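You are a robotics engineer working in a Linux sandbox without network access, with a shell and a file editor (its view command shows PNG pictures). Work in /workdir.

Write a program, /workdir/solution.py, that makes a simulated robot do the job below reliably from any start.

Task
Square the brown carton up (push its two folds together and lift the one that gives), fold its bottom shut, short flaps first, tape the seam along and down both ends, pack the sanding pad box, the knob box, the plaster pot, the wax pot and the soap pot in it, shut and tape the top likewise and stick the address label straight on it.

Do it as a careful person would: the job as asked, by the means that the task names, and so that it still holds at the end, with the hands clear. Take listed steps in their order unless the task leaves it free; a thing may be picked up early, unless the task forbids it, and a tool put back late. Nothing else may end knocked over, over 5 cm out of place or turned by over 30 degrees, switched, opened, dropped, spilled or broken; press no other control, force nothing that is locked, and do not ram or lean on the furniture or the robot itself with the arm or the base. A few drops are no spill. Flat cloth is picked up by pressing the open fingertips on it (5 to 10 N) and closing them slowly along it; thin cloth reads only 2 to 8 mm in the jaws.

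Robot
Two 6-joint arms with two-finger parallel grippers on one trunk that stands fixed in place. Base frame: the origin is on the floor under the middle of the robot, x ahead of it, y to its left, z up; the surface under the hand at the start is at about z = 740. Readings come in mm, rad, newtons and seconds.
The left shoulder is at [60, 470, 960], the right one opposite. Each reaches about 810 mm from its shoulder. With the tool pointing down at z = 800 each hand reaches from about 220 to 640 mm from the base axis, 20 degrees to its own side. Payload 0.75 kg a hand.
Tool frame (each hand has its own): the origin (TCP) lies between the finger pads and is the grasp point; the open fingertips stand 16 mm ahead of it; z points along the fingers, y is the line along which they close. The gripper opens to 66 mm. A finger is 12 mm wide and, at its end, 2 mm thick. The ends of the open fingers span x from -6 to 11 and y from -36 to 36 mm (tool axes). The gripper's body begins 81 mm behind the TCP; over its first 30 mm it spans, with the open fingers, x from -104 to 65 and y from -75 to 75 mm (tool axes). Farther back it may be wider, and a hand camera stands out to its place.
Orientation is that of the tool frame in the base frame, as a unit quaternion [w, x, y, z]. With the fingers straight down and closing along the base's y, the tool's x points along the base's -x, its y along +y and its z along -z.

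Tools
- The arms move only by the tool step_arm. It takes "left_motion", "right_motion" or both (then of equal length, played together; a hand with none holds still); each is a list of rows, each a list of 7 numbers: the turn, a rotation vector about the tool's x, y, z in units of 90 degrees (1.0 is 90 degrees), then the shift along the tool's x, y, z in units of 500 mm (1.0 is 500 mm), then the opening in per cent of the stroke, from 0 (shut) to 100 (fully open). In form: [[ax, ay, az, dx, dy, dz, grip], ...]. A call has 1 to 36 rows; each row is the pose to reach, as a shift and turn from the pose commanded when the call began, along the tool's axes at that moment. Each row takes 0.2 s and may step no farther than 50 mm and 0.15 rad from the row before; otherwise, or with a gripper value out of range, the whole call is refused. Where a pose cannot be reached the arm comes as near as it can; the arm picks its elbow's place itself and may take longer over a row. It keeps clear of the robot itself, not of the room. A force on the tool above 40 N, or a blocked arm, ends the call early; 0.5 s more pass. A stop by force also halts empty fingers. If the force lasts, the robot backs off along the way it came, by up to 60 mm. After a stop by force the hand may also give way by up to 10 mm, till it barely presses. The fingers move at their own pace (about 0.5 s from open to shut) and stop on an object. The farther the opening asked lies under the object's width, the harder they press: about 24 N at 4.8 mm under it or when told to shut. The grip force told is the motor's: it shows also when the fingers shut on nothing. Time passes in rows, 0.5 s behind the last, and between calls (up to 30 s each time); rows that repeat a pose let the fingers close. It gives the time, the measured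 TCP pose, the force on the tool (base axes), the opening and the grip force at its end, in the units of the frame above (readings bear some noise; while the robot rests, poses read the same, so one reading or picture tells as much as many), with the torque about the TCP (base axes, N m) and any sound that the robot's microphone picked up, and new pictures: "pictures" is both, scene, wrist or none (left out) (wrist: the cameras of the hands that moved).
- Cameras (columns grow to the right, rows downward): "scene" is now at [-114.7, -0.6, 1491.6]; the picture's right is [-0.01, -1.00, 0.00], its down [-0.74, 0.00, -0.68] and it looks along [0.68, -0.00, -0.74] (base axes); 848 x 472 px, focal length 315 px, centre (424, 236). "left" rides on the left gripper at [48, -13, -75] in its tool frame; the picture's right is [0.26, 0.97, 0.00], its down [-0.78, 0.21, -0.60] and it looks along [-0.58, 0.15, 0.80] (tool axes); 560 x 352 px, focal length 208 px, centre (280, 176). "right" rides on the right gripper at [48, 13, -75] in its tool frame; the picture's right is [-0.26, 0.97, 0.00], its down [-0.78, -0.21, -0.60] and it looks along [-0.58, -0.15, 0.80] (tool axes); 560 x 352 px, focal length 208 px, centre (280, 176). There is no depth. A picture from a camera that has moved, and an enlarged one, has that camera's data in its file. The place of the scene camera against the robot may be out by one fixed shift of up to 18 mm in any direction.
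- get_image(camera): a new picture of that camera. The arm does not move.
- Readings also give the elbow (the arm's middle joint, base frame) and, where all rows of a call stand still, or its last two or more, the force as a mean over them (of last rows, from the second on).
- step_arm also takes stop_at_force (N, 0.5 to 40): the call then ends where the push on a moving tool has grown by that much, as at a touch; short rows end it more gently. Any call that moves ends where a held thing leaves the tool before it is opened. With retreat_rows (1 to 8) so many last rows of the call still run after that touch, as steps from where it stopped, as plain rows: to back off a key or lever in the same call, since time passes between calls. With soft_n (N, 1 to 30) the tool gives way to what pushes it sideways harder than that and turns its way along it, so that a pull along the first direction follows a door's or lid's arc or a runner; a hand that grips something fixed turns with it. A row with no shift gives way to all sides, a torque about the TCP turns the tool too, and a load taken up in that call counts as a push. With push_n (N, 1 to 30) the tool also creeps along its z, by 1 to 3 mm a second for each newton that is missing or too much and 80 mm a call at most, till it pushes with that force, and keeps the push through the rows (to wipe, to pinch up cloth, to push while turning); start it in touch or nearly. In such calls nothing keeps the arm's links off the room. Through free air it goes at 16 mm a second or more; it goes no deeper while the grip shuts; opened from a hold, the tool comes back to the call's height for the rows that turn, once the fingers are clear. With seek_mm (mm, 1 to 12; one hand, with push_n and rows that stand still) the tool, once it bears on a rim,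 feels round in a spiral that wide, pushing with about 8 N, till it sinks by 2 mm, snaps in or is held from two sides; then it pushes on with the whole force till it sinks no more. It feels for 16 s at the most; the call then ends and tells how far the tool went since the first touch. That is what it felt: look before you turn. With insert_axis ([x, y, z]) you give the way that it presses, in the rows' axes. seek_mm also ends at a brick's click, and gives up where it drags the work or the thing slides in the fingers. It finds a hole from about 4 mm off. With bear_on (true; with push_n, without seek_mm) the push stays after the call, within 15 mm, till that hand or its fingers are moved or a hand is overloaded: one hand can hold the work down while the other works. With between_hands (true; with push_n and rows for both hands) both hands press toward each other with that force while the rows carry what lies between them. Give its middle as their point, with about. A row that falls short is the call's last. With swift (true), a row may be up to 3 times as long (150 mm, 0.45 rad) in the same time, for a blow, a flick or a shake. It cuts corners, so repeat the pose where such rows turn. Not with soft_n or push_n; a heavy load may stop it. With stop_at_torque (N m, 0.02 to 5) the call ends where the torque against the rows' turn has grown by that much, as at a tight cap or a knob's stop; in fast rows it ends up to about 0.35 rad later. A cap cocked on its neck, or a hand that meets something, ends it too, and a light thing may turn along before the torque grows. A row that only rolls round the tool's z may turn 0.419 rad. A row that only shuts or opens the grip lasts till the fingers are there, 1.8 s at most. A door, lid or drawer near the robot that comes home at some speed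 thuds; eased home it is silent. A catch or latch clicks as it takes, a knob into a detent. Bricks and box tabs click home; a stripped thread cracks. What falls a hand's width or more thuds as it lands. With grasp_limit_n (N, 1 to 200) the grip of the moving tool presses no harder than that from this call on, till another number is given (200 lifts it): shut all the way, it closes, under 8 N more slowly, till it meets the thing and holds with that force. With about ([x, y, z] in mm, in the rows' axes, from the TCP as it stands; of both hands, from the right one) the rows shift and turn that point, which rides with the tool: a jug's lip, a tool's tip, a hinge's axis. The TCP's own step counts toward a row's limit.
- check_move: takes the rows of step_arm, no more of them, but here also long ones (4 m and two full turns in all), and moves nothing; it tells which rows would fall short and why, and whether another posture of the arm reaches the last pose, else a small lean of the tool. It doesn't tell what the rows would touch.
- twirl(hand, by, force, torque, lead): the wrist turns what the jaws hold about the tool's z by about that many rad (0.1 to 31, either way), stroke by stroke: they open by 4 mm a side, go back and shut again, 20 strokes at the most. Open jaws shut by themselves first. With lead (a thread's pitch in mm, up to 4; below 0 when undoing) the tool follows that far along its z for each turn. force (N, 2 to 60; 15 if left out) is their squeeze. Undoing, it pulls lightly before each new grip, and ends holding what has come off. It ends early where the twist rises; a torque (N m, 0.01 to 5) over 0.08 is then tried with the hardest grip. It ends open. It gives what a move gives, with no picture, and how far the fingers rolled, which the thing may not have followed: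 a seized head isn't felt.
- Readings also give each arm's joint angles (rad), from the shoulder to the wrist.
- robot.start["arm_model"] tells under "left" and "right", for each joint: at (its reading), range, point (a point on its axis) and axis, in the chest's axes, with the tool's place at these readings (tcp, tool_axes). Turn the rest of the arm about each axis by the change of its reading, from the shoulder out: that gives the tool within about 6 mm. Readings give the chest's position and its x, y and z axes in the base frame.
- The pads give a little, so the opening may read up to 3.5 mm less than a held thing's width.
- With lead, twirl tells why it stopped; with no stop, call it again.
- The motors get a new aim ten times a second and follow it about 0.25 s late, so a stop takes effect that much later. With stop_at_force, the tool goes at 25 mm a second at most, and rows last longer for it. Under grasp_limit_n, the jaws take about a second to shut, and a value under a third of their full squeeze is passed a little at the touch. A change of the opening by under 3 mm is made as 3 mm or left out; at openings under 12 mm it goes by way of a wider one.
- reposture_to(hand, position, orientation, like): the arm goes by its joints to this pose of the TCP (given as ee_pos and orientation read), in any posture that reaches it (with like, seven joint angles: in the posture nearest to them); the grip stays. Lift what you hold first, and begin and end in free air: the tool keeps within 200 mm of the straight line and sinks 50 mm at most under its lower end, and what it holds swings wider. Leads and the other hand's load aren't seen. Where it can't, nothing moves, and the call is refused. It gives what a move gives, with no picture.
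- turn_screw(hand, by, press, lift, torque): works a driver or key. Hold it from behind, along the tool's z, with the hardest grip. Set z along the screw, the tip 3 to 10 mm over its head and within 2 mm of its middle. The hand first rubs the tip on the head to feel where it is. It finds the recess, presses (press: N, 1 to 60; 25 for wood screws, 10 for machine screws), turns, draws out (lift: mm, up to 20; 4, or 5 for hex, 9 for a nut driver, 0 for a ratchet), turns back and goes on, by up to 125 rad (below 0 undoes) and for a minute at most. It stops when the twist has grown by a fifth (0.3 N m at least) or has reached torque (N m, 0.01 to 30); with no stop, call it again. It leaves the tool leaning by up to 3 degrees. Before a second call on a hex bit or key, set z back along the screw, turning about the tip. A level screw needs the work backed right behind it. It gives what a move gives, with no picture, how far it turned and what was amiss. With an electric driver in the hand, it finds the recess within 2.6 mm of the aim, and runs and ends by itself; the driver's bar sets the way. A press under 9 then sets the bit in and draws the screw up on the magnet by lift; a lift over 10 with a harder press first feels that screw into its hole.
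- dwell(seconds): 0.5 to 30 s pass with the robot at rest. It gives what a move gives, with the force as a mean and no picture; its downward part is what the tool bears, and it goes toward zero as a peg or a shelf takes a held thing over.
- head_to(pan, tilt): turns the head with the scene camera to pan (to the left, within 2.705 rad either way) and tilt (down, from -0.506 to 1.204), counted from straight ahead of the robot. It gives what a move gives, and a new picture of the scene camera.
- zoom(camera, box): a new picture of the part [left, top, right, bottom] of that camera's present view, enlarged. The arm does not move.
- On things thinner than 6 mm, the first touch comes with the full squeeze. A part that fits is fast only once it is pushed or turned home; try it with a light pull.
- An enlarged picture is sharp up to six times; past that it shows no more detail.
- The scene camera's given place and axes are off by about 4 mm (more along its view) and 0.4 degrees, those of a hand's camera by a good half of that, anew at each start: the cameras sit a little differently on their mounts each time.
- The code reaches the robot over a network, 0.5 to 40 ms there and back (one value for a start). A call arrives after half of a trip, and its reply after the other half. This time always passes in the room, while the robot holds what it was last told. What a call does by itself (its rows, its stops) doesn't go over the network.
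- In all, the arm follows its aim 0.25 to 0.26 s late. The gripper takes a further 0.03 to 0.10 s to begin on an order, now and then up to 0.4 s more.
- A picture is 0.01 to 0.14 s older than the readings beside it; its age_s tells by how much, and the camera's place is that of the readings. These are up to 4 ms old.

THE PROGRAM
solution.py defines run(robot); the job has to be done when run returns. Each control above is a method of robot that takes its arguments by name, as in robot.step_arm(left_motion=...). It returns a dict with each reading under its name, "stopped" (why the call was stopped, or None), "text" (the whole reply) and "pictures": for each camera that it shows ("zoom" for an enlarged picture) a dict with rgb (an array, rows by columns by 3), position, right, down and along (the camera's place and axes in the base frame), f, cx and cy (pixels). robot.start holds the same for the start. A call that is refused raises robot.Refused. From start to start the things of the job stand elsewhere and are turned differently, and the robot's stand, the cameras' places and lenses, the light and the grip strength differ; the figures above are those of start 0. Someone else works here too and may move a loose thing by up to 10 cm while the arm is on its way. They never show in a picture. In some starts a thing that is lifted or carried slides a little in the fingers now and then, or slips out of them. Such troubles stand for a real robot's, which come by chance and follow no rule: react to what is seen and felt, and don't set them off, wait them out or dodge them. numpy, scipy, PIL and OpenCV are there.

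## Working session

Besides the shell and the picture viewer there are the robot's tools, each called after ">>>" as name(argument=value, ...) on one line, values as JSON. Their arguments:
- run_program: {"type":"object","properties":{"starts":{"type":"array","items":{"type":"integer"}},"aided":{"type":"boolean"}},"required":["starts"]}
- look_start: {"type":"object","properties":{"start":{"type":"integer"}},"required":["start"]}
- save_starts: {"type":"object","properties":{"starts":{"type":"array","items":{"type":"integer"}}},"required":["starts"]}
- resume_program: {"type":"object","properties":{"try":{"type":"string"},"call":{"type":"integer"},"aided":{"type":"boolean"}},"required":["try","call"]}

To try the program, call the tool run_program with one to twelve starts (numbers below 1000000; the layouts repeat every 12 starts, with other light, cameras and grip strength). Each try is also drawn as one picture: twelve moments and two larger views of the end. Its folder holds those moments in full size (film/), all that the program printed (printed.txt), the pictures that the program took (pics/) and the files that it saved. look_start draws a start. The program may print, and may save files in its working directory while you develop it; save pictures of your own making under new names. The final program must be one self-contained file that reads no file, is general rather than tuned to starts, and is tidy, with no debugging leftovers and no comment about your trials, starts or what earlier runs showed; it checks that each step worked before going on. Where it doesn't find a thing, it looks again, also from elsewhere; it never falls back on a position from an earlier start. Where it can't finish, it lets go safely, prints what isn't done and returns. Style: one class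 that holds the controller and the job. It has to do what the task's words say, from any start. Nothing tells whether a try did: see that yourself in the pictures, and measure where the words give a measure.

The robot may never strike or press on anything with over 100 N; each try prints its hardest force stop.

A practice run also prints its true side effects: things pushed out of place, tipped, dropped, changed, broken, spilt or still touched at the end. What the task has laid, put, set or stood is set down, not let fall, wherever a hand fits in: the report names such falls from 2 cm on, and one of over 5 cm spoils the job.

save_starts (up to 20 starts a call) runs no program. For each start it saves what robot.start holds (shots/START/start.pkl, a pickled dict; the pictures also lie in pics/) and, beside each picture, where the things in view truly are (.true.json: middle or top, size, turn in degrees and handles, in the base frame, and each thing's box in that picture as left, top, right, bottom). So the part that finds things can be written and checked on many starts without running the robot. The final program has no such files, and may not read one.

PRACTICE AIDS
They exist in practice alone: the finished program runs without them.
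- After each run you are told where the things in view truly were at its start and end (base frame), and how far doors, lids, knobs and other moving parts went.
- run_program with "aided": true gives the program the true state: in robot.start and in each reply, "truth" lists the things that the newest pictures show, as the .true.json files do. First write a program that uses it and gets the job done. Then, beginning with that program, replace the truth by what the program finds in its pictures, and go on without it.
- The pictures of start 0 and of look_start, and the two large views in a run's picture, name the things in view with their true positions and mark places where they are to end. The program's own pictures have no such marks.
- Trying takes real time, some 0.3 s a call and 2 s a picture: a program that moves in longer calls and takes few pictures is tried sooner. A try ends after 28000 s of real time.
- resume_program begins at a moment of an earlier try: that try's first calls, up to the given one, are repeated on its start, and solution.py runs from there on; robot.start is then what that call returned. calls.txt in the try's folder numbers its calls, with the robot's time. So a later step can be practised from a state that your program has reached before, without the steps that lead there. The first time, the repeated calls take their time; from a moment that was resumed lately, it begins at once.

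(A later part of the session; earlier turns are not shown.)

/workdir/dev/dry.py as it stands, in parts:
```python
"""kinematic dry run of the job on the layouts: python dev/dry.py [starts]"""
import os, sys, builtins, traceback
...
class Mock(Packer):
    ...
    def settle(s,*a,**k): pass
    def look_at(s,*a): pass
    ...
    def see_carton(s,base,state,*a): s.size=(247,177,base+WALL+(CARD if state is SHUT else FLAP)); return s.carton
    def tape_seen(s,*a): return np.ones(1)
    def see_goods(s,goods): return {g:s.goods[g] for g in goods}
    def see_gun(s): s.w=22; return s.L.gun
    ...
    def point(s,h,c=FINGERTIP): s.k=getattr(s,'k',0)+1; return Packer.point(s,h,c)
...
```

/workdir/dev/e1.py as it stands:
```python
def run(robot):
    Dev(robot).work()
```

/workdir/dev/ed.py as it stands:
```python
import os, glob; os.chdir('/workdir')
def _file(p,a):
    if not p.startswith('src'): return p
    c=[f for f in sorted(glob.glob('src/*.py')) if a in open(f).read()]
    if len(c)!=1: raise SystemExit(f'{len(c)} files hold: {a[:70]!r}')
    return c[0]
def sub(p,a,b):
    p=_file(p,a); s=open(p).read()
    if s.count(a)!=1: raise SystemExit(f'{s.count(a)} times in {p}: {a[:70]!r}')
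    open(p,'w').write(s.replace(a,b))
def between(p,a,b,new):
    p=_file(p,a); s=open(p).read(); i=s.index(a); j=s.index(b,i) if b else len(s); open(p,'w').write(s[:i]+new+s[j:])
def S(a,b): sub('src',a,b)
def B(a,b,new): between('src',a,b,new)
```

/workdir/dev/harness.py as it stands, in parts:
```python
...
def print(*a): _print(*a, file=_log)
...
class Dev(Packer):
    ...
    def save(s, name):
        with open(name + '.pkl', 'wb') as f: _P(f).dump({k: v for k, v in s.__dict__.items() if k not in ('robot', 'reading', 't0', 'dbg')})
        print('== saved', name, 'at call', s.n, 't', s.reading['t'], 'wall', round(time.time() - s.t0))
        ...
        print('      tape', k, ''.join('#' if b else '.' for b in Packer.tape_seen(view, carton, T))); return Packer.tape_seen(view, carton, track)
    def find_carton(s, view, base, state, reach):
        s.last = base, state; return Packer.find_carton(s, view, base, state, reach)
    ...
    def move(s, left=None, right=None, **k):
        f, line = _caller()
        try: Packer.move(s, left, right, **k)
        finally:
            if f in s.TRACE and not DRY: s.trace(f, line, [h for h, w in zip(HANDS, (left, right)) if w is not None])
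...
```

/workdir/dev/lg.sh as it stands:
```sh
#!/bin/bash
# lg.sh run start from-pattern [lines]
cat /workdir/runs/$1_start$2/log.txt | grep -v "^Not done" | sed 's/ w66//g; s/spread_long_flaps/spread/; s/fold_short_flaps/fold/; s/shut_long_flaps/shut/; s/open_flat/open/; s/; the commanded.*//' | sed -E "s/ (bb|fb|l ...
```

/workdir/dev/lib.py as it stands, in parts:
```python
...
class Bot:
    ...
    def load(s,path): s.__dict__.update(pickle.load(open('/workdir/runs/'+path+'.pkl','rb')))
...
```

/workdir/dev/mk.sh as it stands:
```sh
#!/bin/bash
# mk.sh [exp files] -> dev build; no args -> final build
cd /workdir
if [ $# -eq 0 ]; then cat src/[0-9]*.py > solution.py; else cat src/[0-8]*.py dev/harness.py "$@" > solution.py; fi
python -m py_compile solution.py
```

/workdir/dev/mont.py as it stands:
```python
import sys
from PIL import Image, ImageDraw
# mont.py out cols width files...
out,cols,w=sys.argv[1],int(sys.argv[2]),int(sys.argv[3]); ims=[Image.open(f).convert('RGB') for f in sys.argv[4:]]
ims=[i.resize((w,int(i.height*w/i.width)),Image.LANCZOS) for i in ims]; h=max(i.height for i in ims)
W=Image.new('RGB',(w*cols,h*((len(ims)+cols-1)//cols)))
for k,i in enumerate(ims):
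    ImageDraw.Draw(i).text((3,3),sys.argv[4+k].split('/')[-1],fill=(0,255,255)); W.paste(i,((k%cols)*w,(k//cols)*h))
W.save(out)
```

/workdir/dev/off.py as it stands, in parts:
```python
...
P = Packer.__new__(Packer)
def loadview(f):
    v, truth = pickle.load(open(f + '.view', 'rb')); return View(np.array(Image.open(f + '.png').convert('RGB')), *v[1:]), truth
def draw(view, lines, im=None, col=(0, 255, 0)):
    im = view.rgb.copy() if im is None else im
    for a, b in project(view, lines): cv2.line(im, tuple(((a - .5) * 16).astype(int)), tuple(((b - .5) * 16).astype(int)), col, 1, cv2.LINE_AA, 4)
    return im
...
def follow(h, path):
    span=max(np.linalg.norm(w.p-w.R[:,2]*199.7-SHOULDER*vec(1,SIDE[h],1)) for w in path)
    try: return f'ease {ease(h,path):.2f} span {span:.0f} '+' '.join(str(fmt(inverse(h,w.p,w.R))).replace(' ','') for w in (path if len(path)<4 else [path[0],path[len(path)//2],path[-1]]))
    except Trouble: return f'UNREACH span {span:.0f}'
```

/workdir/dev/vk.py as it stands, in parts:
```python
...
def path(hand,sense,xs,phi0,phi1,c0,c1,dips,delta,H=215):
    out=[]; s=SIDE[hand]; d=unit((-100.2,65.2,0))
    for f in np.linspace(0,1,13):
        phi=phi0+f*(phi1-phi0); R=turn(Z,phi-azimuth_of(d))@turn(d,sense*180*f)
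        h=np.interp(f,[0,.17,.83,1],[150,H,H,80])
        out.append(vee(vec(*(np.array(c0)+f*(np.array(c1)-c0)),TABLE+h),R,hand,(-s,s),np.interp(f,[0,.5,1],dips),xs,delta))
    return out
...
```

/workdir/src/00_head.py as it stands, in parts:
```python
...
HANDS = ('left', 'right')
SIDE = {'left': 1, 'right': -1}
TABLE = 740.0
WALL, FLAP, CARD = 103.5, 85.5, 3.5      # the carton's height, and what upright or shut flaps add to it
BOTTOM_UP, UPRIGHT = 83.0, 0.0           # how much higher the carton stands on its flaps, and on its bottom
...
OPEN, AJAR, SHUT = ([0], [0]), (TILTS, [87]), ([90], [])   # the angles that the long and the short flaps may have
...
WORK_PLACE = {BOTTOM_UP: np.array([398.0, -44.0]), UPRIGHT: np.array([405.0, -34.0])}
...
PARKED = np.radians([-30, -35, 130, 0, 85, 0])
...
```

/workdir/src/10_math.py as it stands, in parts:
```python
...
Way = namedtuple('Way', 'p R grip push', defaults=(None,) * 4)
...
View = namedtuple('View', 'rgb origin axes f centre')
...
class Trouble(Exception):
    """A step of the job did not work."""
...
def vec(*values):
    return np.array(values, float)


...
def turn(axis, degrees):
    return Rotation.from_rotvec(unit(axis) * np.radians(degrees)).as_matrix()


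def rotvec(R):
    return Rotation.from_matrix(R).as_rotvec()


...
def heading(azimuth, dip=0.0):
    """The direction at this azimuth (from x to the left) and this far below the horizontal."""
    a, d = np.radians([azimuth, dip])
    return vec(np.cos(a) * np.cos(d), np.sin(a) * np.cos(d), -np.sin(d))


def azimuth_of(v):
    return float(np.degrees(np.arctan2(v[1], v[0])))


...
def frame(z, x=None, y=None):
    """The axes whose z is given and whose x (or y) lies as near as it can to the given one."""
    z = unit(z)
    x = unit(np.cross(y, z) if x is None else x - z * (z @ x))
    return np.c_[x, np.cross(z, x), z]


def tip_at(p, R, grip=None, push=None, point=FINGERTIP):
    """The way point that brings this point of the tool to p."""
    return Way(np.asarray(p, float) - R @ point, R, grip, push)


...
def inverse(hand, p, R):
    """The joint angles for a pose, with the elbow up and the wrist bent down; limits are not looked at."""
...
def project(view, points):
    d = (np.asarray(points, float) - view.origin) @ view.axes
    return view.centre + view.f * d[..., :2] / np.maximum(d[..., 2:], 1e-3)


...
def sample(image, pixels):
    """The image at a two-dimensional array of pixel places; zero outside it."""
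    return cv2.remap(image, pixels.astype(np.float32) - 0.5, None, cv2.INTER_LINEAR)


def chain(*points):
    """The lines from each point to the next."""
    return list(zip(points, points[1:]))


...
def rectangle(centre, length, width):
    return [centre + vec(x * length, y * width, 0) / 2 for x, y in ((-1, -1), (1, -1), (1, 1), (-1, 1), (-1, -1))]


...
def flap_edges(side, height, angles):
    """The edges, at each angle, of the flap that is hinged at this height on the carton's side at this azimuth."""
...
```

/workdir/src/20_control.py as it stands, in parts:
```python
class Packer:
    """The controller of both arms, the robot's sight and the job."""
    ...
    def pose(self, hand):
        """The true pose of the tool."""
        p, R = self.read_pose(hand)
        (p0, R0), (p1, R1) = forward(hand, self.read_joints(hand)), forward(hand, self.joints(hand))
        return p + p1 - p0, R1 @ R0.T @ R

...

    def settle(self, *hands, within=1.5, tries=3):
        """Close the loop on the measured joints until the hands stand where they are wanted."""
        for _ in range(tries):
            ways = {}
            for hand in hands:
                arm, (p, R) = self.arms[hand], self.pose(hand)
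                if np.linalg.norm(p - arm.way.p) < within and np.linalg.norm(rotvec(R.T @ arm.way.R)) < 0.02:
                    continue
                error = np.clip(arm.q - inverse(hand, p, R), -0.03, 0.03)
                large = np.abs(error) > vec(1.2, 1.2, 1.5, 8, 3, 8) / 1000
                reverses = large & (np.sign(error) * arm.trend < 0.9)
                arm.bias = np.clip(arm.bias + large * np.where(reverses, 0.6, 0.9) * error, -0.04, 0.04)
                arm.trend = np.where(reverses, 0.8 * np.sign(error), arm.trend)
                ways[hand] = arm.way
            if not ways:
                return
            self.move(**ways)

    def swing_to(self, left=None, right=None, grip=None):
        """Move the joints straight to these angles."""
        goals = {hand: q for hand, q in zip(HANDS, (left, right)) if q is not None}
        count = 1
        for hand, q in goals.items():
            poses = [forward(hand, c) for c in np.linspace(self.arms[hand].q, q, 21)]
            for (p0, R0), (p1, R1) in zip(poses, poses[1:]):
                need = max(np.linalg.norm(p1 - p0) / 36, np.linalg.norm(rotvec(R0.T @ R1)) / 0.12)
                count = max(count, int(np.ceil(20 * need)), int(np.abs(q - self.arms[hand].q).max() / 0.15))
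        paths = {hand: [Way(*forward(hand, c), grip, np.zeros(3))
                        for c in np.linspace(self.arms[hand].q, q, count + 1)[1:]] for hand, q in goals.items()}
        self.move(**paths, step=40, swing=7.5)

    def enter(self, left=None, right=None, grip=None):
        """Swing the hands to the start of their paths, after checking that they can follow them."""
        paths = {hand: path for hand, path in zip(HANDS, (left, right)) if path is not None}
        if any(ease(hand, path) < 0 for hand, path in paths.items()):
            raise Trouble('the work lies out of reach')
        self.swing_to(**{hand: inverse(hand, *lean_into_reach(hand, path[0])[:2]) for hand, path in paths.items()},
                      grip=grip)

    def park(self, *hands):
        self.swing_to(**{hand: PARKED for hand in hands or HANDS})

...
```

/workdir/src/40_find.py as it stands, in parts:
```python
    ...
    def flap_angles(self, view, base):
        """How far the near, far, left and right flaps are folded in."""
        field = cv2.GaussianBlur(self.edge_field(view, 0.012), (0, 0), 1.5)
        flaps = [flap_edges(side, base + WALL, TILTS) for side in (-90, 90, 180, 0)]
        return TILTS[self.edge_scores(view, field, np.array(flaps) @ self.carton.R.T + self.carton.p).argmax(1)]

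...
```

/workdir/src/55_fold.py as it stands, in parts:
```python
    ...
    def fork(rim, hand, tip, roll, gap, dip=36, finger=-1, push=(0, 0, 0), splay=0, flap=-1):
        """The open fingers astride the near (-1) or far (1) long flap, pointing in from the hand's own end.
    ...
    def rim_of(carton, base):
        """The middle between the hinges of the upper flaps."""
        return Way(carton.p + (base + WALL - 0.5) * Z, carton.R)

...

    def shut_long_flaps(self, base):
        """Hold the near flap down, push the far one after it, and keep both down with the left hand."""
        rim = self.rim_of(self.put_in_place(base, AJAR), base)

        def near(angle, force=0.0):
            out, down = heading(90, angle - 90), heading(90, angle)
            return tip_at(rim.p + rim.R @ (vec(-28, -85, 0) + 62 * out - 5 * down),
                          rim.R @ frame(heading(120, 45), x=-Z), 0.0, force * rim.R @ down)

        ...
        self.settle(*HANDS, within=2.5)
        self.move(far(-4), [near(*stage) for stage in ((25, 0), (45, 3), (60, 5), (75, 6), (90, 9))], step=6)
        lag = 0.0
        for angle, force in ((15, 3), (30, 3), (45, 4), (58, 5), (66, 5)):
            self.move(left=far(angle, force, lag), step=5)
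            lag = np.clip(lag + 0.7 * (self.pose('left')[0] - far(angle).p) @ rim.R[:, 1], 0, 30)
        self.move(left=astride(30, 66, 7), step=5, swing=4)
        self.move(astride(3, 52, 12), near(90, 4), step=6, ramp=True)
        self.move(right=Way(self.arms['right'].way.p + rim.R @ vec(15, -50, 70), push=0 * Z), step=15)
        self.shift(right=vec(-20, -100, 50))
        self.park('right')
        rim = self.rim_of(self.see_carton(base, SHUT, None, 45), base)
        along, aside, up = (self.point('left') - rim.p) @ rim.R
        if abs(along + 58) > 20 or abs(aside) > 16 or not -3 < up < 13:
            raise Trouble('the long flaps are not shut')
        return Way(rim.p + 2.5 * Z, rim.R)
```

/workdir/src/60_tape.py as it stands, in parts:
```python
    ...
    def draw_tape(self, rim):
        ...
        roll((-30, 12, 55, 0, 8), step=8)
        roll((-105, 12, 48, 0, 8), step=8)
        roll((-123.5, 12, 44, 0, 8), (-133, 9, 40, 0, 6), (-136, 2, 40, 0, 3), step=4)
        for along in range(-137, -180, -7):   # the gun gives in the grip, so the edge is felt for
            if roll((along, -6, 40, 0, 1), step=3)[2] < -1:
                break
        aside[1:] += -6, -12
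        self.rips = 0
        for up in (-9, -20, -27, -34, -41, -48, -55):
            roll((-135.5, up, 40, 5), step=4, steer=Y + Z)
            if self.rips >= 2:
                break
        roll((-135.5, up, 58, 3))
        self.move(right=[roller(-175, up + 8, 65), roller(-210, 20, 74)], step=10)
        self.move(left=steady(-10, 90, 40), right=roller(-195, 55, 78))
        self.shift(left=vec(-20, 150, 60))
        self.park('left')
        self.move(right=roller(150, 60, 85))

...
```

```bash
cd /workdir && W=200 dev/lg.sh 069 18 '^.372. draw' 60 | grep -v "take_gun"; cd runs/069_start18; ls *tape*png; python ../../dev/mont.py /tmp/m.png 2 700 204_see.png 311_see.png *tapeL.png *tapeR.png
```

```text
[372] draw_tape:46 | r(-111,1,140) e(17,1,4)4d F(-5,15,-3) w24 || (347,-95,876)-34/90 bt-2.3 lw89 ROL(-137,-12,112)
[374] draw_tape:46 | r(-112,-0,132) e(15,0,3)5d F(-5,18,-4) w24 || (348,-95,876)-34/90 bt-2.2 lw89 ROL(-137,-14,104)
[376] draw_tape:49 | r(-128,0,133) e(-2,4,8)5d F(-5,14,1) w24 || (348,-95,876)-34/90 bt-2.3 lw89 ROL(-159,-15,114)
   [378] !! heard: snap
[378] draw_tape:50 | r(-207,-9,195) e(-2,1,-0)2d F(-1,-13,-10) w23 || (348,-95,876)-34/90 bt-2.3 lw89 ROL(-234,-10,184)
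   [380] MOVED brown carton (348,-95,876) -34.0 -> (354,-81,876) -34.0 90
[380] draw_tape:51 | l(-14,94,218) e(-1,6,-10)2d F(-0,0,-4) w0 | r(-190,-9,230) e(-0,2,-0)2d F(1,16,2) w23 || (354,-81,876)-34/90 bt1.7 lw89 ROL(-218,-8,220)
[382] draw_tape:52 | l(-111,201,281) e(-1,-1,-7)1d F(6,-2,0) w0 || (354,-81,876)-34/90 bt1.7 lw89
[385] draw_tape:54 | r(154,-13,237) e(0,-4,2)1d F(-10,-6,-11) w23 || (354,-81,876)-34/90 ROL(130,-11,230)
[388] put_gun_back:5 | r(634,-365,809) e(4,-0,6)2d F(2,-0,-1) w23 gun(53,-15,39)(-10,-5,-30)
[391] put_gun_back:7 | r(628,-367,770) e(0,-3,0)1d F(-0,0,-1) w23 gun(54,-15,39)(-10,-6,-31)
[393] put_gun_back:9 | r(410,-321,761) e(-0,-1,0)0d F(2,1,-0) w22 gun(60,-20,-1)(-33,-3,-10)
[395] put_gun_back:12 | r(408,-320,750) e(0,-0,1)1d F(2,1,2) w22 gun(59,-20,-5)(-34,-2,-7)
[397] put_gun_back:13 | r(407,-320,749) e(-1,1,0)1d F(2,-1,3) w46 gun(60,-18,-4)(-33,0,-4)
[399] put_gun_back:15 | r(410,-320,951) e(-3,0,-2)1d F(-0,0,-2) w46 gun(59,-16,197)(-34,2,198)
[402] see carton (406,-10)-33.0 0.49  | true (403,-9)-34.0 
      tape S #######################################
      tape L ###############..
      tape R #################
== saved c5 at call 407 t 560.5 wall 731
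== step 6 turn the carton over
[408] see carton (406,-10)-33.0 0.48  | true (403,-9)-34.0 
[410] slide_into_place:7 | l(335,147,857) e(1,3,-6)1d F(1,-0,2) | r(479,-168,864) e(2,-4,1)1d F(2,0,2) || (354,-81,876)-34/90 lw89
[412] slide_into_place:8 | l(349,115,854) e(-1,5,-9)1d F(-4,3,2) | r(462,-132,861) e(1,-2,-2)0d F(7,2,-4) || (354,-81,876)-34/90 lw89
[416] slide_into_place:10 | l(357,100,862) e(2,1,-1)1d F(-6,10,1) | r(458,-122,862) e(2,-3,-1)1d F(2,-5,-1) || (359,-82,876)-32/90 lw89
[418] slide_into_place:11 | l(359,72,862) e(-0,2,-1)1d F(-6,11,3) | r(439,-159,862) e(2,-1,-1)0d F(8,-4,-3) || (344,-110,876)-38/90 lw89
[420] slide_into_place:13 | l(346,110,871) e(1,-3,3)1d F(4,-4,-2) | r(449,-200,866) e(-2,-0,-1)1d F(-3,0,-2) || (341,-112,876)-38/90 lw89
[422] slide_into_place:14 | l(338,129,1029) e(-1,0,-1)1d F(-0,-0,-3) | r(453,-216,1027) e(-4,0,-3)0d F(-0,1,-4) || (341,-112,876)-38/90 lw89
[425] see carton (394,-45)-37.9 0.50  | true (396,-44)-38.0 
[427] turn_over:15 | l(337,114,849) e(0,-1,3)0d F(0,-0,2) | r(451,-201,848) e(-0,3,2)1d F(2,-1,2) || (341,-112,876)-38/90 lw89
[429] turn_over:16 | l(348,81,847) e(-1,1,1)0d F(-4,4,2) | r(438,-168,844) e(-1,1,-2)0d F(6,1,-3) || (341,-112,876)-38/90 ft1.5 lw89
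[431] turn_over:18 | l(356,71,846) e(2,3,-0)1d F(-6,13,3) | r(437,-162,845) e(2,-4,-1)1d F(5,-8,-4) || (342,-112,876)-37/90 ft1.3 lw89
[434] turn_over:19 | l(388,107,856) e(3,5,1)0d F(1,9,2) | r(435,-132,852) e(0,1,-3)1d F(8,-7,-4) || (491,-40,819)-111/89 ft1.2 lw89
[436] turn_over:21 | l(387,107,825) e(2,4,2)1d F(-8,17,10) | r(434,-132,827) e(-1,1,4)1d F(-3,-13,6) || (490,-41,792)-111/90 ft1.2 lw89
[438] turn_over:22 | l(376,144,831) e(0,-2,4)1d F(4,-2,-4) | r(443,-175,826) e(-1,1,-1)0d F(6,3,-3) || (489,-43,792)-111/90 lw89
[440] turn_over:23 | l(373,144,1030) e(-4,3,-1)0d F(0,1,-4) | r(446,-172,1024) e(3,-0,-6)0d F(-0,-1,-3) || (489,-43,792)-111/90 ft1.2 lw89
[443] see carton (413,-15)-110.8 0.59  | true (408,-12)-111.0 
== saved c6 at call 443 t 614.0 wall 808
407_tapeL.png
407_tapeR.png
```

View /tmp/m.png

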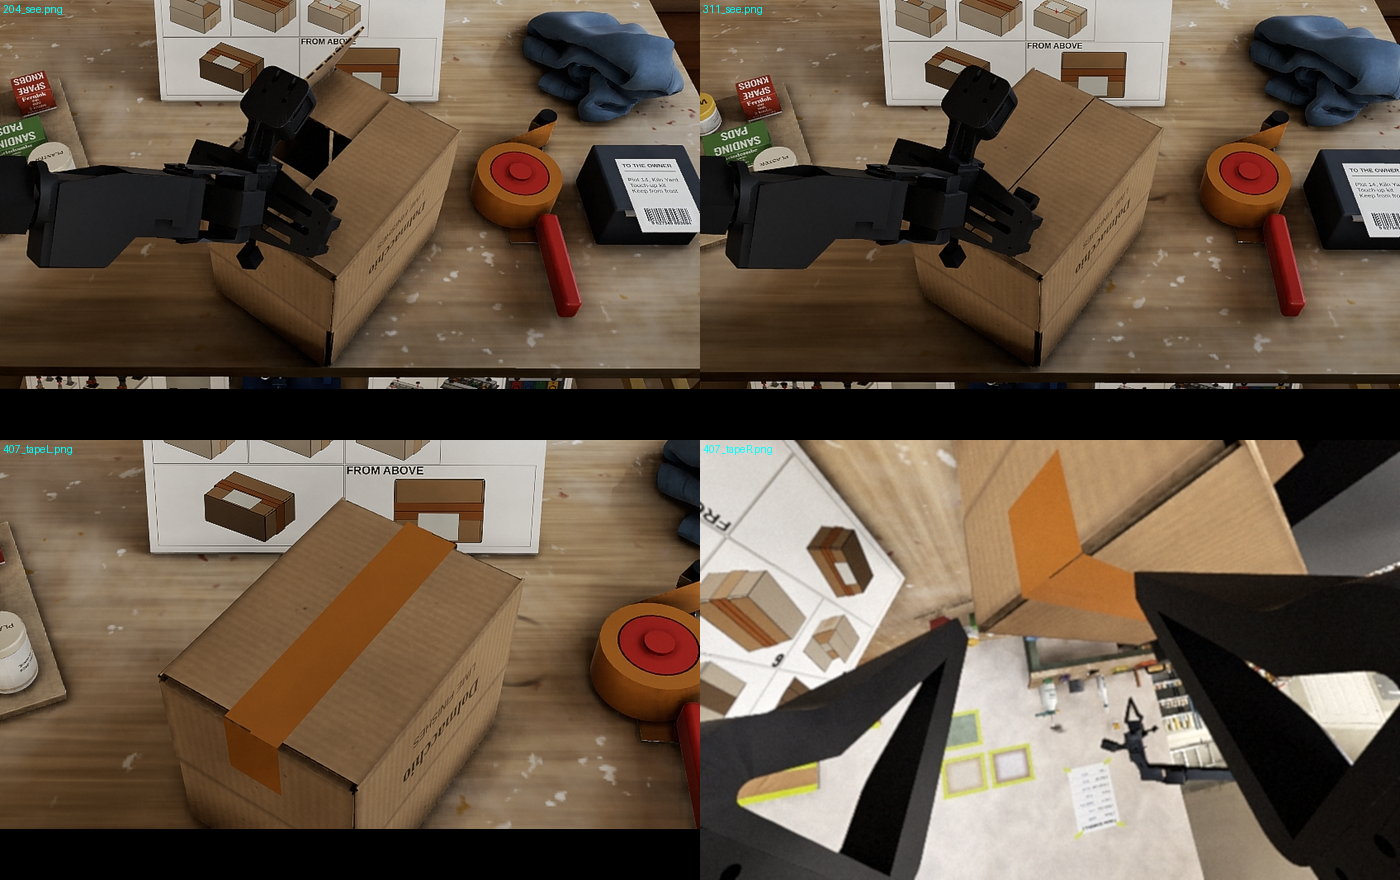

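```bash
cd /workdir && cat dev/off.py dev/cs.py | head -50; cat > /tmp/o.py <<'EOF'
import sys; sys.path.insert(0,'/workdir/dev')
from off import *
import pickle
from PIL import Image
def lv(n):
    t,T=pickle.load(open(f'/workdir/runs/{n}.view','rb')); return View(np.array(Image.open(f'/workdir/runs/{n}.png')),*t[1:]),T
b=Packer.__new__(Packer)
outs=[]
for n,g in (('069_start18/174_see',(398,-44,-39)),('069_start18/282_see',(391,-41,-36.5))):
    v,T=lv(n); b.carton=Way(vec(g[0],g[1],TABLE),turn(Z,g[2])); b.carton=b.find_carton(v,BOTTOM_UP,AJAR,110); print(b.carton.p,azimuth_of(b.carton.R[:,0]),b.flap_angles(v,BOTTOM_UP))
    im=v.rgb.copy(); top=BOTTOM_UP+WALL
    ang=[T['brown carton '+k+' bottom flap']['now'] for k in ('front','back','left','right')]
    L=list(chain(*rectangle(top*Z,247,177)))
    for side,a in zip((-90,90,180,0),ang): L+=list(flap_edges(side,top,[a])[0])
    for p in np.array(L):
        q=project(v,p@b.carton.R.T+b.carton.p); cv2.line(im,tuple(np.int32(q[0]*16)),tuple(np.int32(q[1]*16)),(0,255,255),1,cv2.LINE_AA,4)
    outs.append(im)
Image.fromarray(np.vstack(outs)).save('/tmp/m.png')
EOF
python /tmp/o.py
```

```text
# offline use: from off import *
import glob, os, sys, pickle, json
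os.chdir('/workdir')
exec(''.join(open(f).read() for f in sorted(glob.glob('src/[0-8]*.py'))))
from PIL import Image
np.set_printoptions(precision=1, suppress=True, linewidth=200)
P = Packer.__new__(Packer)
def loadview(f):
    v, truth = pickle.load(open(f + '.view', 'rb')); return View(np.array(Image.open(f + '.png').convert('RGB')), *v[1:]), truth
def draw(view, lines, im=None, col=(0, 255, 0)):
    im = view.rgb.copy() if im is None else im
    for a, b in project(view, lines): cv2.line(im, tuple(((a - .5) * 16).astype(int)), tuple(((b - .5) * 16).astype(int)), col, 1, cv2.LINE_AA, 4)
    return im
def fmt(q): return (np.degrees(q)).round().astype(int).tolist()
def follow(h, path):
    span=max(np.linalg.norm(w.p-w.R[:,2]*199.7-SHOULDER*vec(1,SIDE[h],1)) for w in path)
    try: return f'ease {ease(h,path):.2f} span {span:.0f} '+' '.join(str(fmt(inverse(h,w.p,w.R))).replace(' ','') for w in (path if len(path)<4 else [path[0],path[len(path)//2],path[-1]]))
    except Trouble: return f'UNREACH span {span:.0f}'
# dataset of carton views: (file, view, base, state, true pose)
from off import *
def dataset(pattern='runs/06[1-9]_start*', more=()):
    out=[]
    for d in sorted(glob.glob(pattern))+list(more):
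        if not os.path.exists(d+'/log.txt'): continue
        for m in re.finditer(r'\[(\d+)\] see carton', open(d+'/log.txt').read()):
            f=f'{d}/{int(m[1]):03}_see'
            v,t=loadview(f)
            if v.origin[0]>0 or 'brown carton' not in t: continue
            c=t['brown carton']; base=83. if c['centre'][2]>850 else 0.
            if abs(c['tilt']-90)>2: continue
            yaw=c['yaw']; R=turn(Z,yaw); p=vec(*c['centre'][:2],TABLE)+(1 if base else -1)*86.75*R[:,1]
            e='bottom' if base else 'top'
            a={s:t.get(f'brown carton {s} {e} flap',{}).get('now') for s in ('front','back','left','right')}
            if not base: a['front'],a['back']=a['back'],a['front']
            L=[x for x in (a['front'],a['back']) if x is not None]
            if not L: continue
            state='open' if max(L)<5 else 'shut' if min(L)>85 else 'half'
            px=project(v,[p+(base+100)*Z])[0]
            if not (150<px[0]<700 and 60<px[1]<400): continue
            out.append((f,v,base,state,Way(p,R),a))
    return out
if __name__=='__main__':
    D=dataset()
    from collections import Counter; print(Counter((d[2],d[3]) for d in D))
    print([d[0][5:-4] for d in D if d[3]=='half'])
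[388.7 -47.  740. ] -38.072133125294215 [90 90 85 80]
[395.7 -26.  740. ] -36.49999999999999 [45 30 90 90]Traceback (most recent call last):
  File "/tmp/o.py", line 12, in <module>
    ang=[T['brown carton '+k+' bottom flap']['now'] for k in ('front','back','left','right')]
         ~^^^^^^^^^^^^^^^^^^^^^^^^^^^^^^^^^^
KeyError: 'brown carton front bottom flap'
```

View /tmp/m.png

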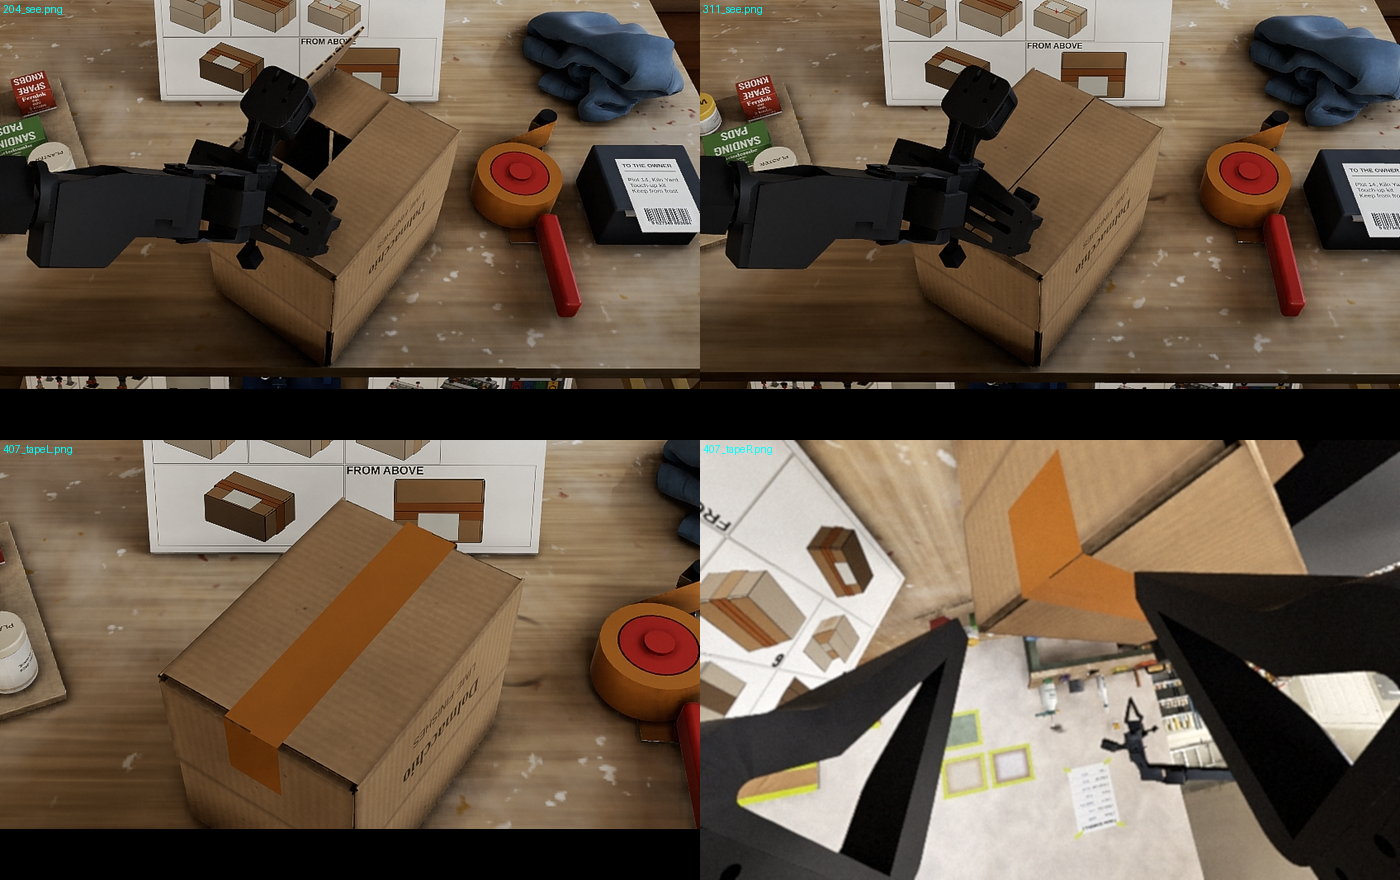

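```bash
cd /workdir && cat > /tmp/o.py <<'EOF'
import sys; sys.path.insert(0,'/workdir/dev')
from off import *
outs=[]
for n,g,ang in (('069_start18/174_see',(398,-44,-39),(30,-1.4,88,82)),('069_start18/282_see',(391,-41,-36.5),(52,26,88,87))):
    v,T=loadview('runs/'+n); P.carton=Way(vec(g[0],g[1],TABLE),turn(Z,g[2])); P.carton=c=P.find_carton(v,BOTTOM_UP,AJAR,110)
    top=BOTTOM_UP+WALL
    L=list(chain(*rectangle(top*Z,247,177)))
    for side,a in zip((-90,90,180,0),ang): L+=list(flap_edges(side,top,[a])[0])
    outs.append(draw(v,np.array(L)@c.R.T+c.p)[:,150:700])
Image.fromarray(np.hstack(outs)).resize((1500,644)).save('/tmp/m.png')
EOF
python /tmp/o.py
```

```text
(no output)
```

View /tmp/m.png

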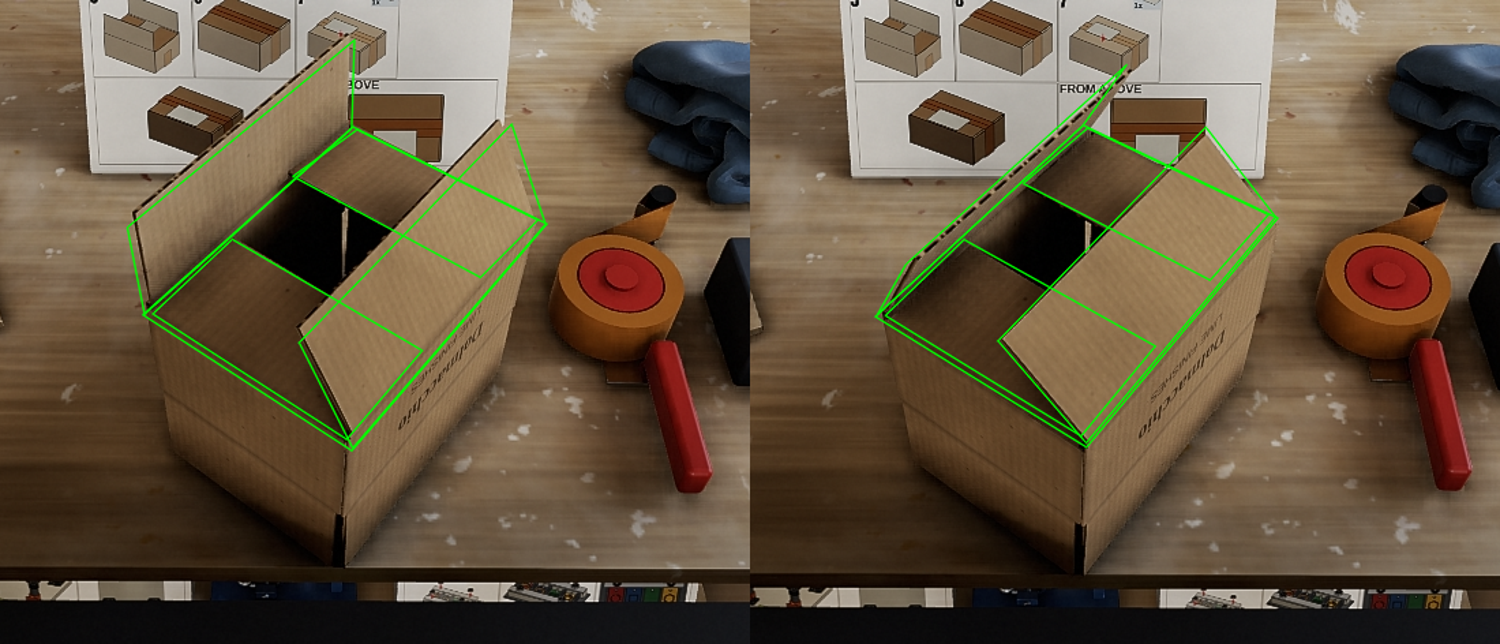

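```bash
cd /workdir
cat > /tmp/p5.py <<'EOF'
import sys; sys.path.insert(0,'/workdir/dev')
from ed import *
B('''        def near(angle, force=0.0):''','''        self.move(right=Way(self.arms['right'].way.p + rim.R @ vec(15, -50, 70)''','''        def push(hand, along, azimuth, angle, radius, force):
            out, down = heading(-90 * SIDE[hand], angle - 90), heading(-90 * SIDE[hand], angle)
            return tip_at(rim.p + rim.R @ (vec(along, 85 * SIDE[hand], 0) + radius * out - 5 * down),
                          rim.R @ frame(heading(azimuth, 45), x=-Z), 0.0, force * rim.R @ down)

        near = [push('right', -24, 120, angle, 62, force)
                for angle, force in ((-3, 0), (25, 0), (45, 3), (60, 5), (75, 6), (90, 9))]
        far = [push('left', -58, -35, *stage) for stage in (
            (-16, 64, 0), (-3, 64, 0), (10, 62, 4), (25, 58, 5), (40, 52, 5), (55, 48, 5), (70, 50, 6), (90, 55, 9))]
        astride = [self.fork(rim, 'left', (62, 59, 3), roll, gap, 42, 1, (0, 0, -force), flap=1)
                   for roll, gap, force in ((-14, 0, 9), (-14, 52, 9), (0, 52, 12))]
        above = [way._replace(p=way.p + 70 * Z) for way in (far[0], near[0])]
        self.enter(above[:1] + far + astride, above[1:] + near, grip=0.0)
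        self.move(far[0], near[0], step=20)
        self.settle(*HANDS, within=2.5)
        self.move(far[1], near[1:], step=6)
        self.move(left=far[2:5], step=4)
        self.move(left=far[5:], step=4)
        self.move(left=astride[0], swing=5)
        self.move(left=astride[1], step=4, ramp=True)
        self.move(astride[2], Way(push=-4 * Z), swing=4)
''')
B('''        rim = self.rim_of(self.see_carton(base, SHUT, None, 45), base)''','''        return Way(rim.p + 2.5 * Z, rim.R)''','''        rim = self.rim_of(self.see_carton(base, SHUT, None, 45), base)
        along, aside, up = (self.point('left') - rim.p) @ rim.R
        if abs(along + 58) > 20 or abs(aside) > 20 or not -3 < up < 13 or self.gap_seen(rim):
            raise Trouble('the long flaps are not shut')
''')
S('''    def shut_long_flaps(self, base):''','''    def gap_seen(self, rim):
        """Whether the hole between the short flaps shows on either side of the seam."""
        view = self.look_at(rim.p, (290, 290, 0))
        points = np.array([list(product(alongs, (-42, -36, -30, 30, 36, 42), [3]))
                           for alongs in ((16, 22, 28), (50, 60, 70))]) @ rim.R.T + rim.p
        middle, beside = np.log(sample(cv2.blur(view.rgb, (3, 3)), project(view, points)) + 20.0)
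        return (np.abs(middle - np.median(beside, 0)).max(1) > 0.3).mean() > 0.3

    def shut_long_flaps(self, base):''')
B('''        for up in (-9, -20, -27, -34, -41, -48, -55):''','''        roll((-135.5, up, 58, 3))''','''        for up in (-9, -18, -25, -32, -39):
            roll((-135.5, up, 40, 5), step=4, steer=Y + Z)
            if self.rips and up < -20:
                break
''')
B('''    def settle(self, *hands''','''    def swing_to(''','''    def settle(self, *hands, within=1.5):
        """Close the loop on the measured joints until the hands stand where they are wanted."""
        for _ in range(3):
            ways = {}
            for hand in hands:
                arm, (p, R) = self.arms[hand], self.pose(hand)
                if np.linalg.norm(p - arm.way.p) < within and np.linalg.norm(rotvec(R.T @ arm.way.R)) < 0.02:
                    continue
                error = np.clip(arm.q - inverse(hand, p, R), -0.03, 0.03)
                large = np.abs(error) > vec(1.2, 1.2, 1.5, 8, 3, 8) / 1000
                reverses = large & (np.sign(error) * arm.trend < 0.9)
                arm.bias = np.clip(arm.bias + large * np.where(reverses, 0.6, 0.9) * error, -0.04, 0.04)
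                arm.trend = np.where(reverses, 0.8 * np.sign(error), arm.trend)
                ways[hand] = arm.way
            if not ways:
                return
            self.move(**ways)

''')
S('''        self.swing_to(**{hand: PARKED for hand in hands or HANDS})''','''        for hand in hands or HANDS:
            self.arms[hand].bias = np.zeros(6)
        self.swing_to(**{hand: PARKED for hand in hands or HANDS})''')
sub('dev/dry.py',"    def see_goods(s,goods)","""    def gap_seen(s,*a): return False
    def see_goods(s,goods)""")
sub('dev/harness.py',"""    def find_carton(s,""","""    def gap_seen(s, rim):
        r = Packer.gap_seen(s, rim); print('      gap seen', r); return r
    def find_carton(s,""")
EOF
python /tmp/p5.py && python dev/dry.py 0 3 | grep -v "stand_up\|stick_label.*deck"
cat > /tmp/o.py <<'EOF'
import sys; sys.path.insert(0,'/workdir/dev')
from off import *
for n,g,base in (('069_start18/204_see',(391,-41,-36.5),83),('069_start18/311_see',(397,-18,-34.5),83),('068_start18/240_see',(363,-103,-21.3),83),('068_start18/202_see',(361,-100,-23.5),83),('067_start23/179_see',(392,-61,-33.2),83)):
    v,T=loadview('runs/'+n); rim=P.rim_of(Way(vec(g[0],g[1],TABLE),turn(Z,g[2])),base)
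    points = np.array([list(product(alongs, (-42, -36, -30, 30, 36, 42), [3])) for alongs in ((16, 22, 28), (50, 60, 70))]) @ rim.R.T + rim.p
    middle, beside = np.log(sample(cv2.blur(v.rgb, (3, 3)), project(v, points)) + 20.0)
    print(n, (10*np.abs(middle - np.median(beside, 0)).max(1)).round().astype(int))
EOF
python /tmp/o.py
```

```text
0    goal [420.  96.] -87 Trying to shut and tape the top: the work lies out of reach.
Trying to shut and tape the top: the work lies out of reach.
Trying to shut and tape the top: the work lies out of reach.
Not done: shut and tape the top, stick the label on
t 538 calls 213
3    goal [436. 116.] -90 Trying to shut and tape the top: the work lies out of reach.
Trying to shut and tape the top: the work lies out of reach.
Trying to shut and tape the top: the work lies out of reach.
Not done: shut and tape the top, stick the label on
t 531 calls 213
bottom shut_long_flaps:1098 left limit5 0:0.05 3:0.05
bottom draw_tape:1203 HANDS 0:13 3:13
ad box pack:1308 left soap pot 0:-0 3:-1
069_start18/204_see [ 0  0  0 19 20 19  0  0  0 19 19 19  0  0  0 19 19 19]
069_start18/311_see [0 0 1 1 1 1 1 1 0 1 1 0 1 0 0 0 0 0]
068_start18/240_see [ 7  7  7 11  5 11  7  7  7  7  7  7  7  7  7  7  7  8]
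068_start18/202_see [ 6  6 16 11 11 11  6  6  9 10 11 12  6  6 16 10 11 12]
067_start23/179_see [0 0 0 1 1 1 0 0 1 0 0 1 0 0 0 0 0 0]
```

```bash
cd /workdir && cat > /tmp/o.py <<'EOF'
import sys; sys.path.insert(0,'/workdir/dev')
from off import *
outs=[]
for n,g,base in (('069_start18/204_see',(391,-41,-36.5),83),('069_start18/311_see',(397,-18,-34.5),83),('068_start18/240_see',(363,-103,-21.3),83),('067_start23/179_see',(392,-61,-33.2),83)):
    v,T=loadview('runs/'+n); rim=P.rim_of(Way(vec(g[0],g[1],TABLE),turn(Z,g[2])),base)
    points = np.array([list(product(alongs, (-42, -36, -30, 30, 36, 42), [3])) for alongs in ((16, 22, 28), (50, 60, 70))]) @ rim.R.T + rim.p
    im=v.rgb.copy()
    for p in project(v,points).reshape(-1,2): cv2.circle(im,tuple(int(x) for x in p),1,(0,255,0),-1)
    outs.append(im[30:330,200:600])
Image.fromarray(np.hstack(outs)).save('/tmp/m.png')
for base in (83,0):
  rim=P.rim_of(Way(vec(*WORK_PLACE[base],TABLE),turn(Z,-39)),base)
  for az,dip in ((-35,45),(-35,55),(-25,55),(-25,50),(-40,58),(-15,48)):
    path=[]
    for angle,radius in ((-16,64),(40,52),(90,55)):
        out=heading(-90,angle-90); path.append(tip_at(rim.p+rim.R@(vec(-58,85,0)+radius*out),rim.R@frame(heading(az,dip),x=-Z)))
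    print(base,az,dip,follow('left',path))
EOF
python /tmp/o.py
```

```text
83 -35 45 ease 0.29 span 443 [39,12,97,41,39,-60] [46,14,99,39,32,-55] [49,18,101,45,25,-60]
83 -35 55 ease 0.49 span 475 [41,15,88,24,49,-45] [48,17,89,22,43,-38] [50,20,92,23,37,-38]
83 -25 55 ease 0.42 span 466 [43,13,91,17,44,-29] [50,16,91,12,39,-21] [53,19,94,12,33,-19]
83 -25 50 ease 0.28 span 449 [43,11,96,23,37,-35] [50,14,96,17,32,-26] [53,18,99,17,25,-25]
83 -40 58 ease 0.60 span 490 [41,18,83,24,55,-48] [47,19,85,21,50,-42] [50,22,88,22,43,-42]
83 -15 48 ease 0.20 span 436 [46,10,99,11,30,-16] [53,13,99,1,26,-2] [56,17,101,-4,20,5]
0 -35 45 ease 0.19 span 416 [37,19,105,57,31,-81] [44,22,105,61,24,-81] [47,27,106,75,19,-93]
0 -35 55 ease 0.29 span 444 [39,20,97,33,37,-57] [46,23,97,31,32,-51] [49,28,99,35,25,-53]
0 -25 55 ease 0.20 span 435 [42,19,100,25,31,-40] [49,22,100,20,26,-31] [52,27,100,21,20,-30]
0 -25 50 ease 0.08 span 418 [41,18,104,36,25,-52] [48,21,104,32,19,-43] [51,26,105,39,13,-48]
0 -40 58 ease 0.41 span 459 [39,22,93,30,44,-58] [46,25,93,28,38,-52] [48,29,95,31,32,-54]
0 -15 48 ease -0.05 span 408 [44,16,107,24,16,-31] [51,20,107,8,12,-10] [54,25,107,-3,6,3]
```

View /tmp/m.png

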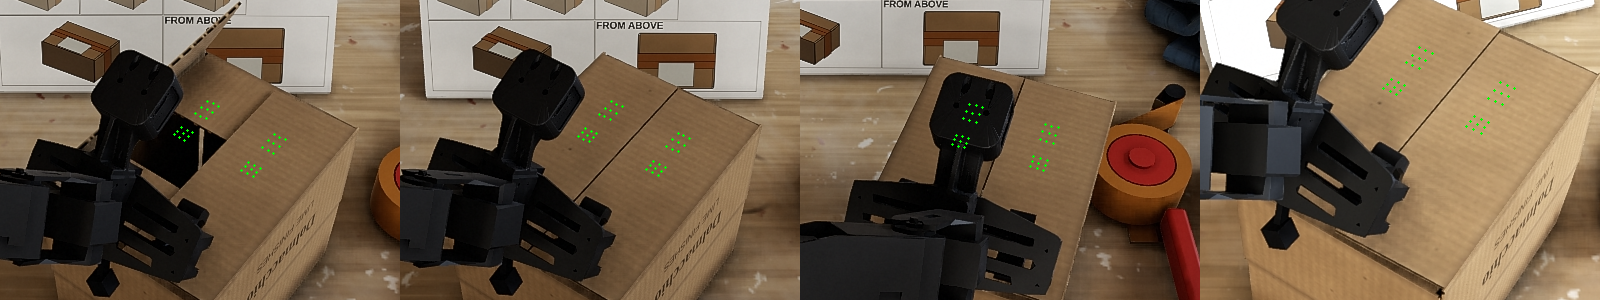

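```bash
cd /workdir && cat > /tmp/p6.py <<'EOF'
import sys; sys.path.insert(0,'/workdir/dev')
from ed import *
S("(-42, -36, -30, 30, 36, 42), [3]))","(-26, -20, -14, 14, 20, 26), [3]))")
S("def push(hand, along, azimuth, angle, radius, force):","def push(hand, along, pointing, angle, radius, force):")
S("rim.R @ frame(heading(azimuth, 45), x=-Z), 0.0, force * rim.R @ down)","rim.R @ frame(pointing, x=-Z), 0.0, force * rim.R @ down)")
S("push('right', -24, 120, angle","push('right', -24, heading(120, 45), angle")
S("push('left', -58, -35, *stage)","push('left', -58, heading(-38, 57), *stage)")
S('''        astride = [self.fork(rim, 'left', (62, 59, 3), roll, gap, 42, 1, (0, 0, -force), flap=1)
                   for roll, gap, force in ((-14, 0, 9), (-14, 52, 9), (0, 52, 12))]''','''        astride = [self.fork(rim, 'left', (62, 59, 3), roll, gap, dip, 1, (0, 0, -force), 4, 1)
                   for roll, gap, dip, force in ((-12, 0, 60, 9), (-12, 52, 56, 9), (0, 52, 42, 12))]''')
EOF
python /tmp/p6.py && python dev/dry.py 0 3 | grep -v "stand_up\|stick_label.*deck"
cat > /tmp/o.py <<'EOF'
import sys; sys.path.insert(0,'/workdir/dev')
from off import *
for base in (83,0):
 for dx,dy,da in ((0,0,0),(20,0,0),(-20,0,0),(0,20,0),(0,-20,0),(0,0,7),(0,0,-7),(-15,15,-7),(15,15,-7),(-15,-15,-7)):
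  rim=P.rim_of(Way(vec(*WORK_PLACE[base]+(dx,dy),TABLE),turn(Z,-39+da)),base)
  path=[tip_at(rim.p+rim.R@(vec(-58,30,5)),rim.R@frame(heading(-38,57),x=-Z))]
  path+=[P.fork(rim, 'left', (62, 59, 3), roll, gap, dip, 1, (0, 0, -force), 4, 1) for roll, gap, dip, force in ((-12, 0, 60, 9), (-12, 52, 56, 9), (0, 52, 42, 12))]
  print(base,dx,dy,da,follow('left',path))
EOF
python /tmp/o.py
```

```text
0    goal [420.  96.] -87 t 756 calls 273
3    goal [436. 116.] -90 t 749 calls 273
bottom shut_long_flaps:1099 HANDS 0:14 3:14
bottom draw_tape:1202 HANDS 0:14 3:14
bottom draw_tape:1203 HANDS 0:13 3:13
ad box pack:1308 left soap pot 0:-0 3:-1
he top shut_long_flaps:1099 HANDS 0:14 3:14
he top draw_tape:1188 right leaflet swing 0:10 3:14
he top draw_tape:1202 HANDS 0:14 3:14
he top draw_tape:1203 HANDS 0:13 3:13
83 0 0 0 ease 0.35 span 483 [50,21,89,22,42,-40] [64,24,85,-24,43,54] [67,20,99,-55,29,74]
83 20 0 0 ease 0.33 span 492 [48,24,85,22,44,-41] [62,25,83,-22,43,51] [65,21,97,-53,28,70]
83 -20 0 0 ease 0.38 span 475 [52,19,93,21,40,-38] [66,22,88,-25,43,58] [70,19,101,-57,30,78]
83 0 20 0 ease 0.32 span 466 [48,19,93,24,41,-43] [63,21,91,-24,41,54] [66,17,104,-57,27,76]
83 0 -20 0 ease 0.38 span 500 [52,24,85,20,43,-37] [65,27,80,-23,45,54] [68,23,94,-53,31,72]
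83 0 0 7 ease 0.48 span 494 [53,20,91,15,38,-27] [66,26,82,-28,48,65] [70,23,95,-56,37,81]
83 0 0 -7 ease 0.22 span 480 [48,23,86,27,46,-51] [62,22,88,-17,39,42] [64,18,102,-50,21,63]
83 -15 15 -7 ease 0.21 span 460 [48,19,92,28,44,-52] [62,19,94,-19,37,44] [65,15,107,-55,21,69]
83 15 15 -7 ease 0.18 span 480 [45,23,86,28,47,-54] [59,21,89,-16,37,39] [61,17,104,-49,19,60]
83 -15 -15 -7 ease 0.26 span 482 [50,23,86,25,45,-48] [64,23,86,-19,40,45] [67,19,100,-51,23,66]
0 0 0 0 ease 0.24 span 458 [49,28,96,31,30,-52] [63,30,93,-31,30,63] [66,28,105,-82,22,103]
0 20 0 0 ease 0.21 span 467 [47,30,92,31,32,-53] [60,31,90,-28,30,59] [63,29,102,-80,21,99]
0 -20 0 0 ease 0.23 span 449 [51,26,99,31,28,-51] [65,28,96,-34,30,67] [68,27,107,-83,24,106]
0 0 20 0 ease 0.22 span 441 [47,26,100,34,29,-56] [61,27,98,-32,28,64] [64,26,109,-88,21,108]
0 0 -20 0 ease 0.26 span 476 [50,30,92,28,31,-48] [64,33,88,-30,33,62] [67,31,100,-76,24,97]
0 0 0 7 ease 0.24 span 468 [51,27,98,24,26,-38] [65,31,90,-35,36,74] [69,30,101,-74,30,102]
0 0 0 -7 ease 0.11 span 458 [46,30,93,35,36,-63] [60,29,95,-24,26,49] [62,27,107,-91,15,105]
0 -15 15 -7 ease 0.12 span 437 [46,26,99,37,33,-66] [61,25,101,-27,24,53] [63,24,112,-99,16,114]
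0 15 15 -7 ease 0.07 span 458 [43,30,93,36,37,-66] [57,28,97,-21,24,45] [59,26,109,-97,13,109]
0 -15 -15 -7 ease 0.15 span 459 [49,30,93,34,34,-60] [63,29,93,-26,27,53] [65,28,106,-87,17,102]
```

```bash
cd /workdir && dev/mk.sh dev/e1.py
```

```text
(no output)
```

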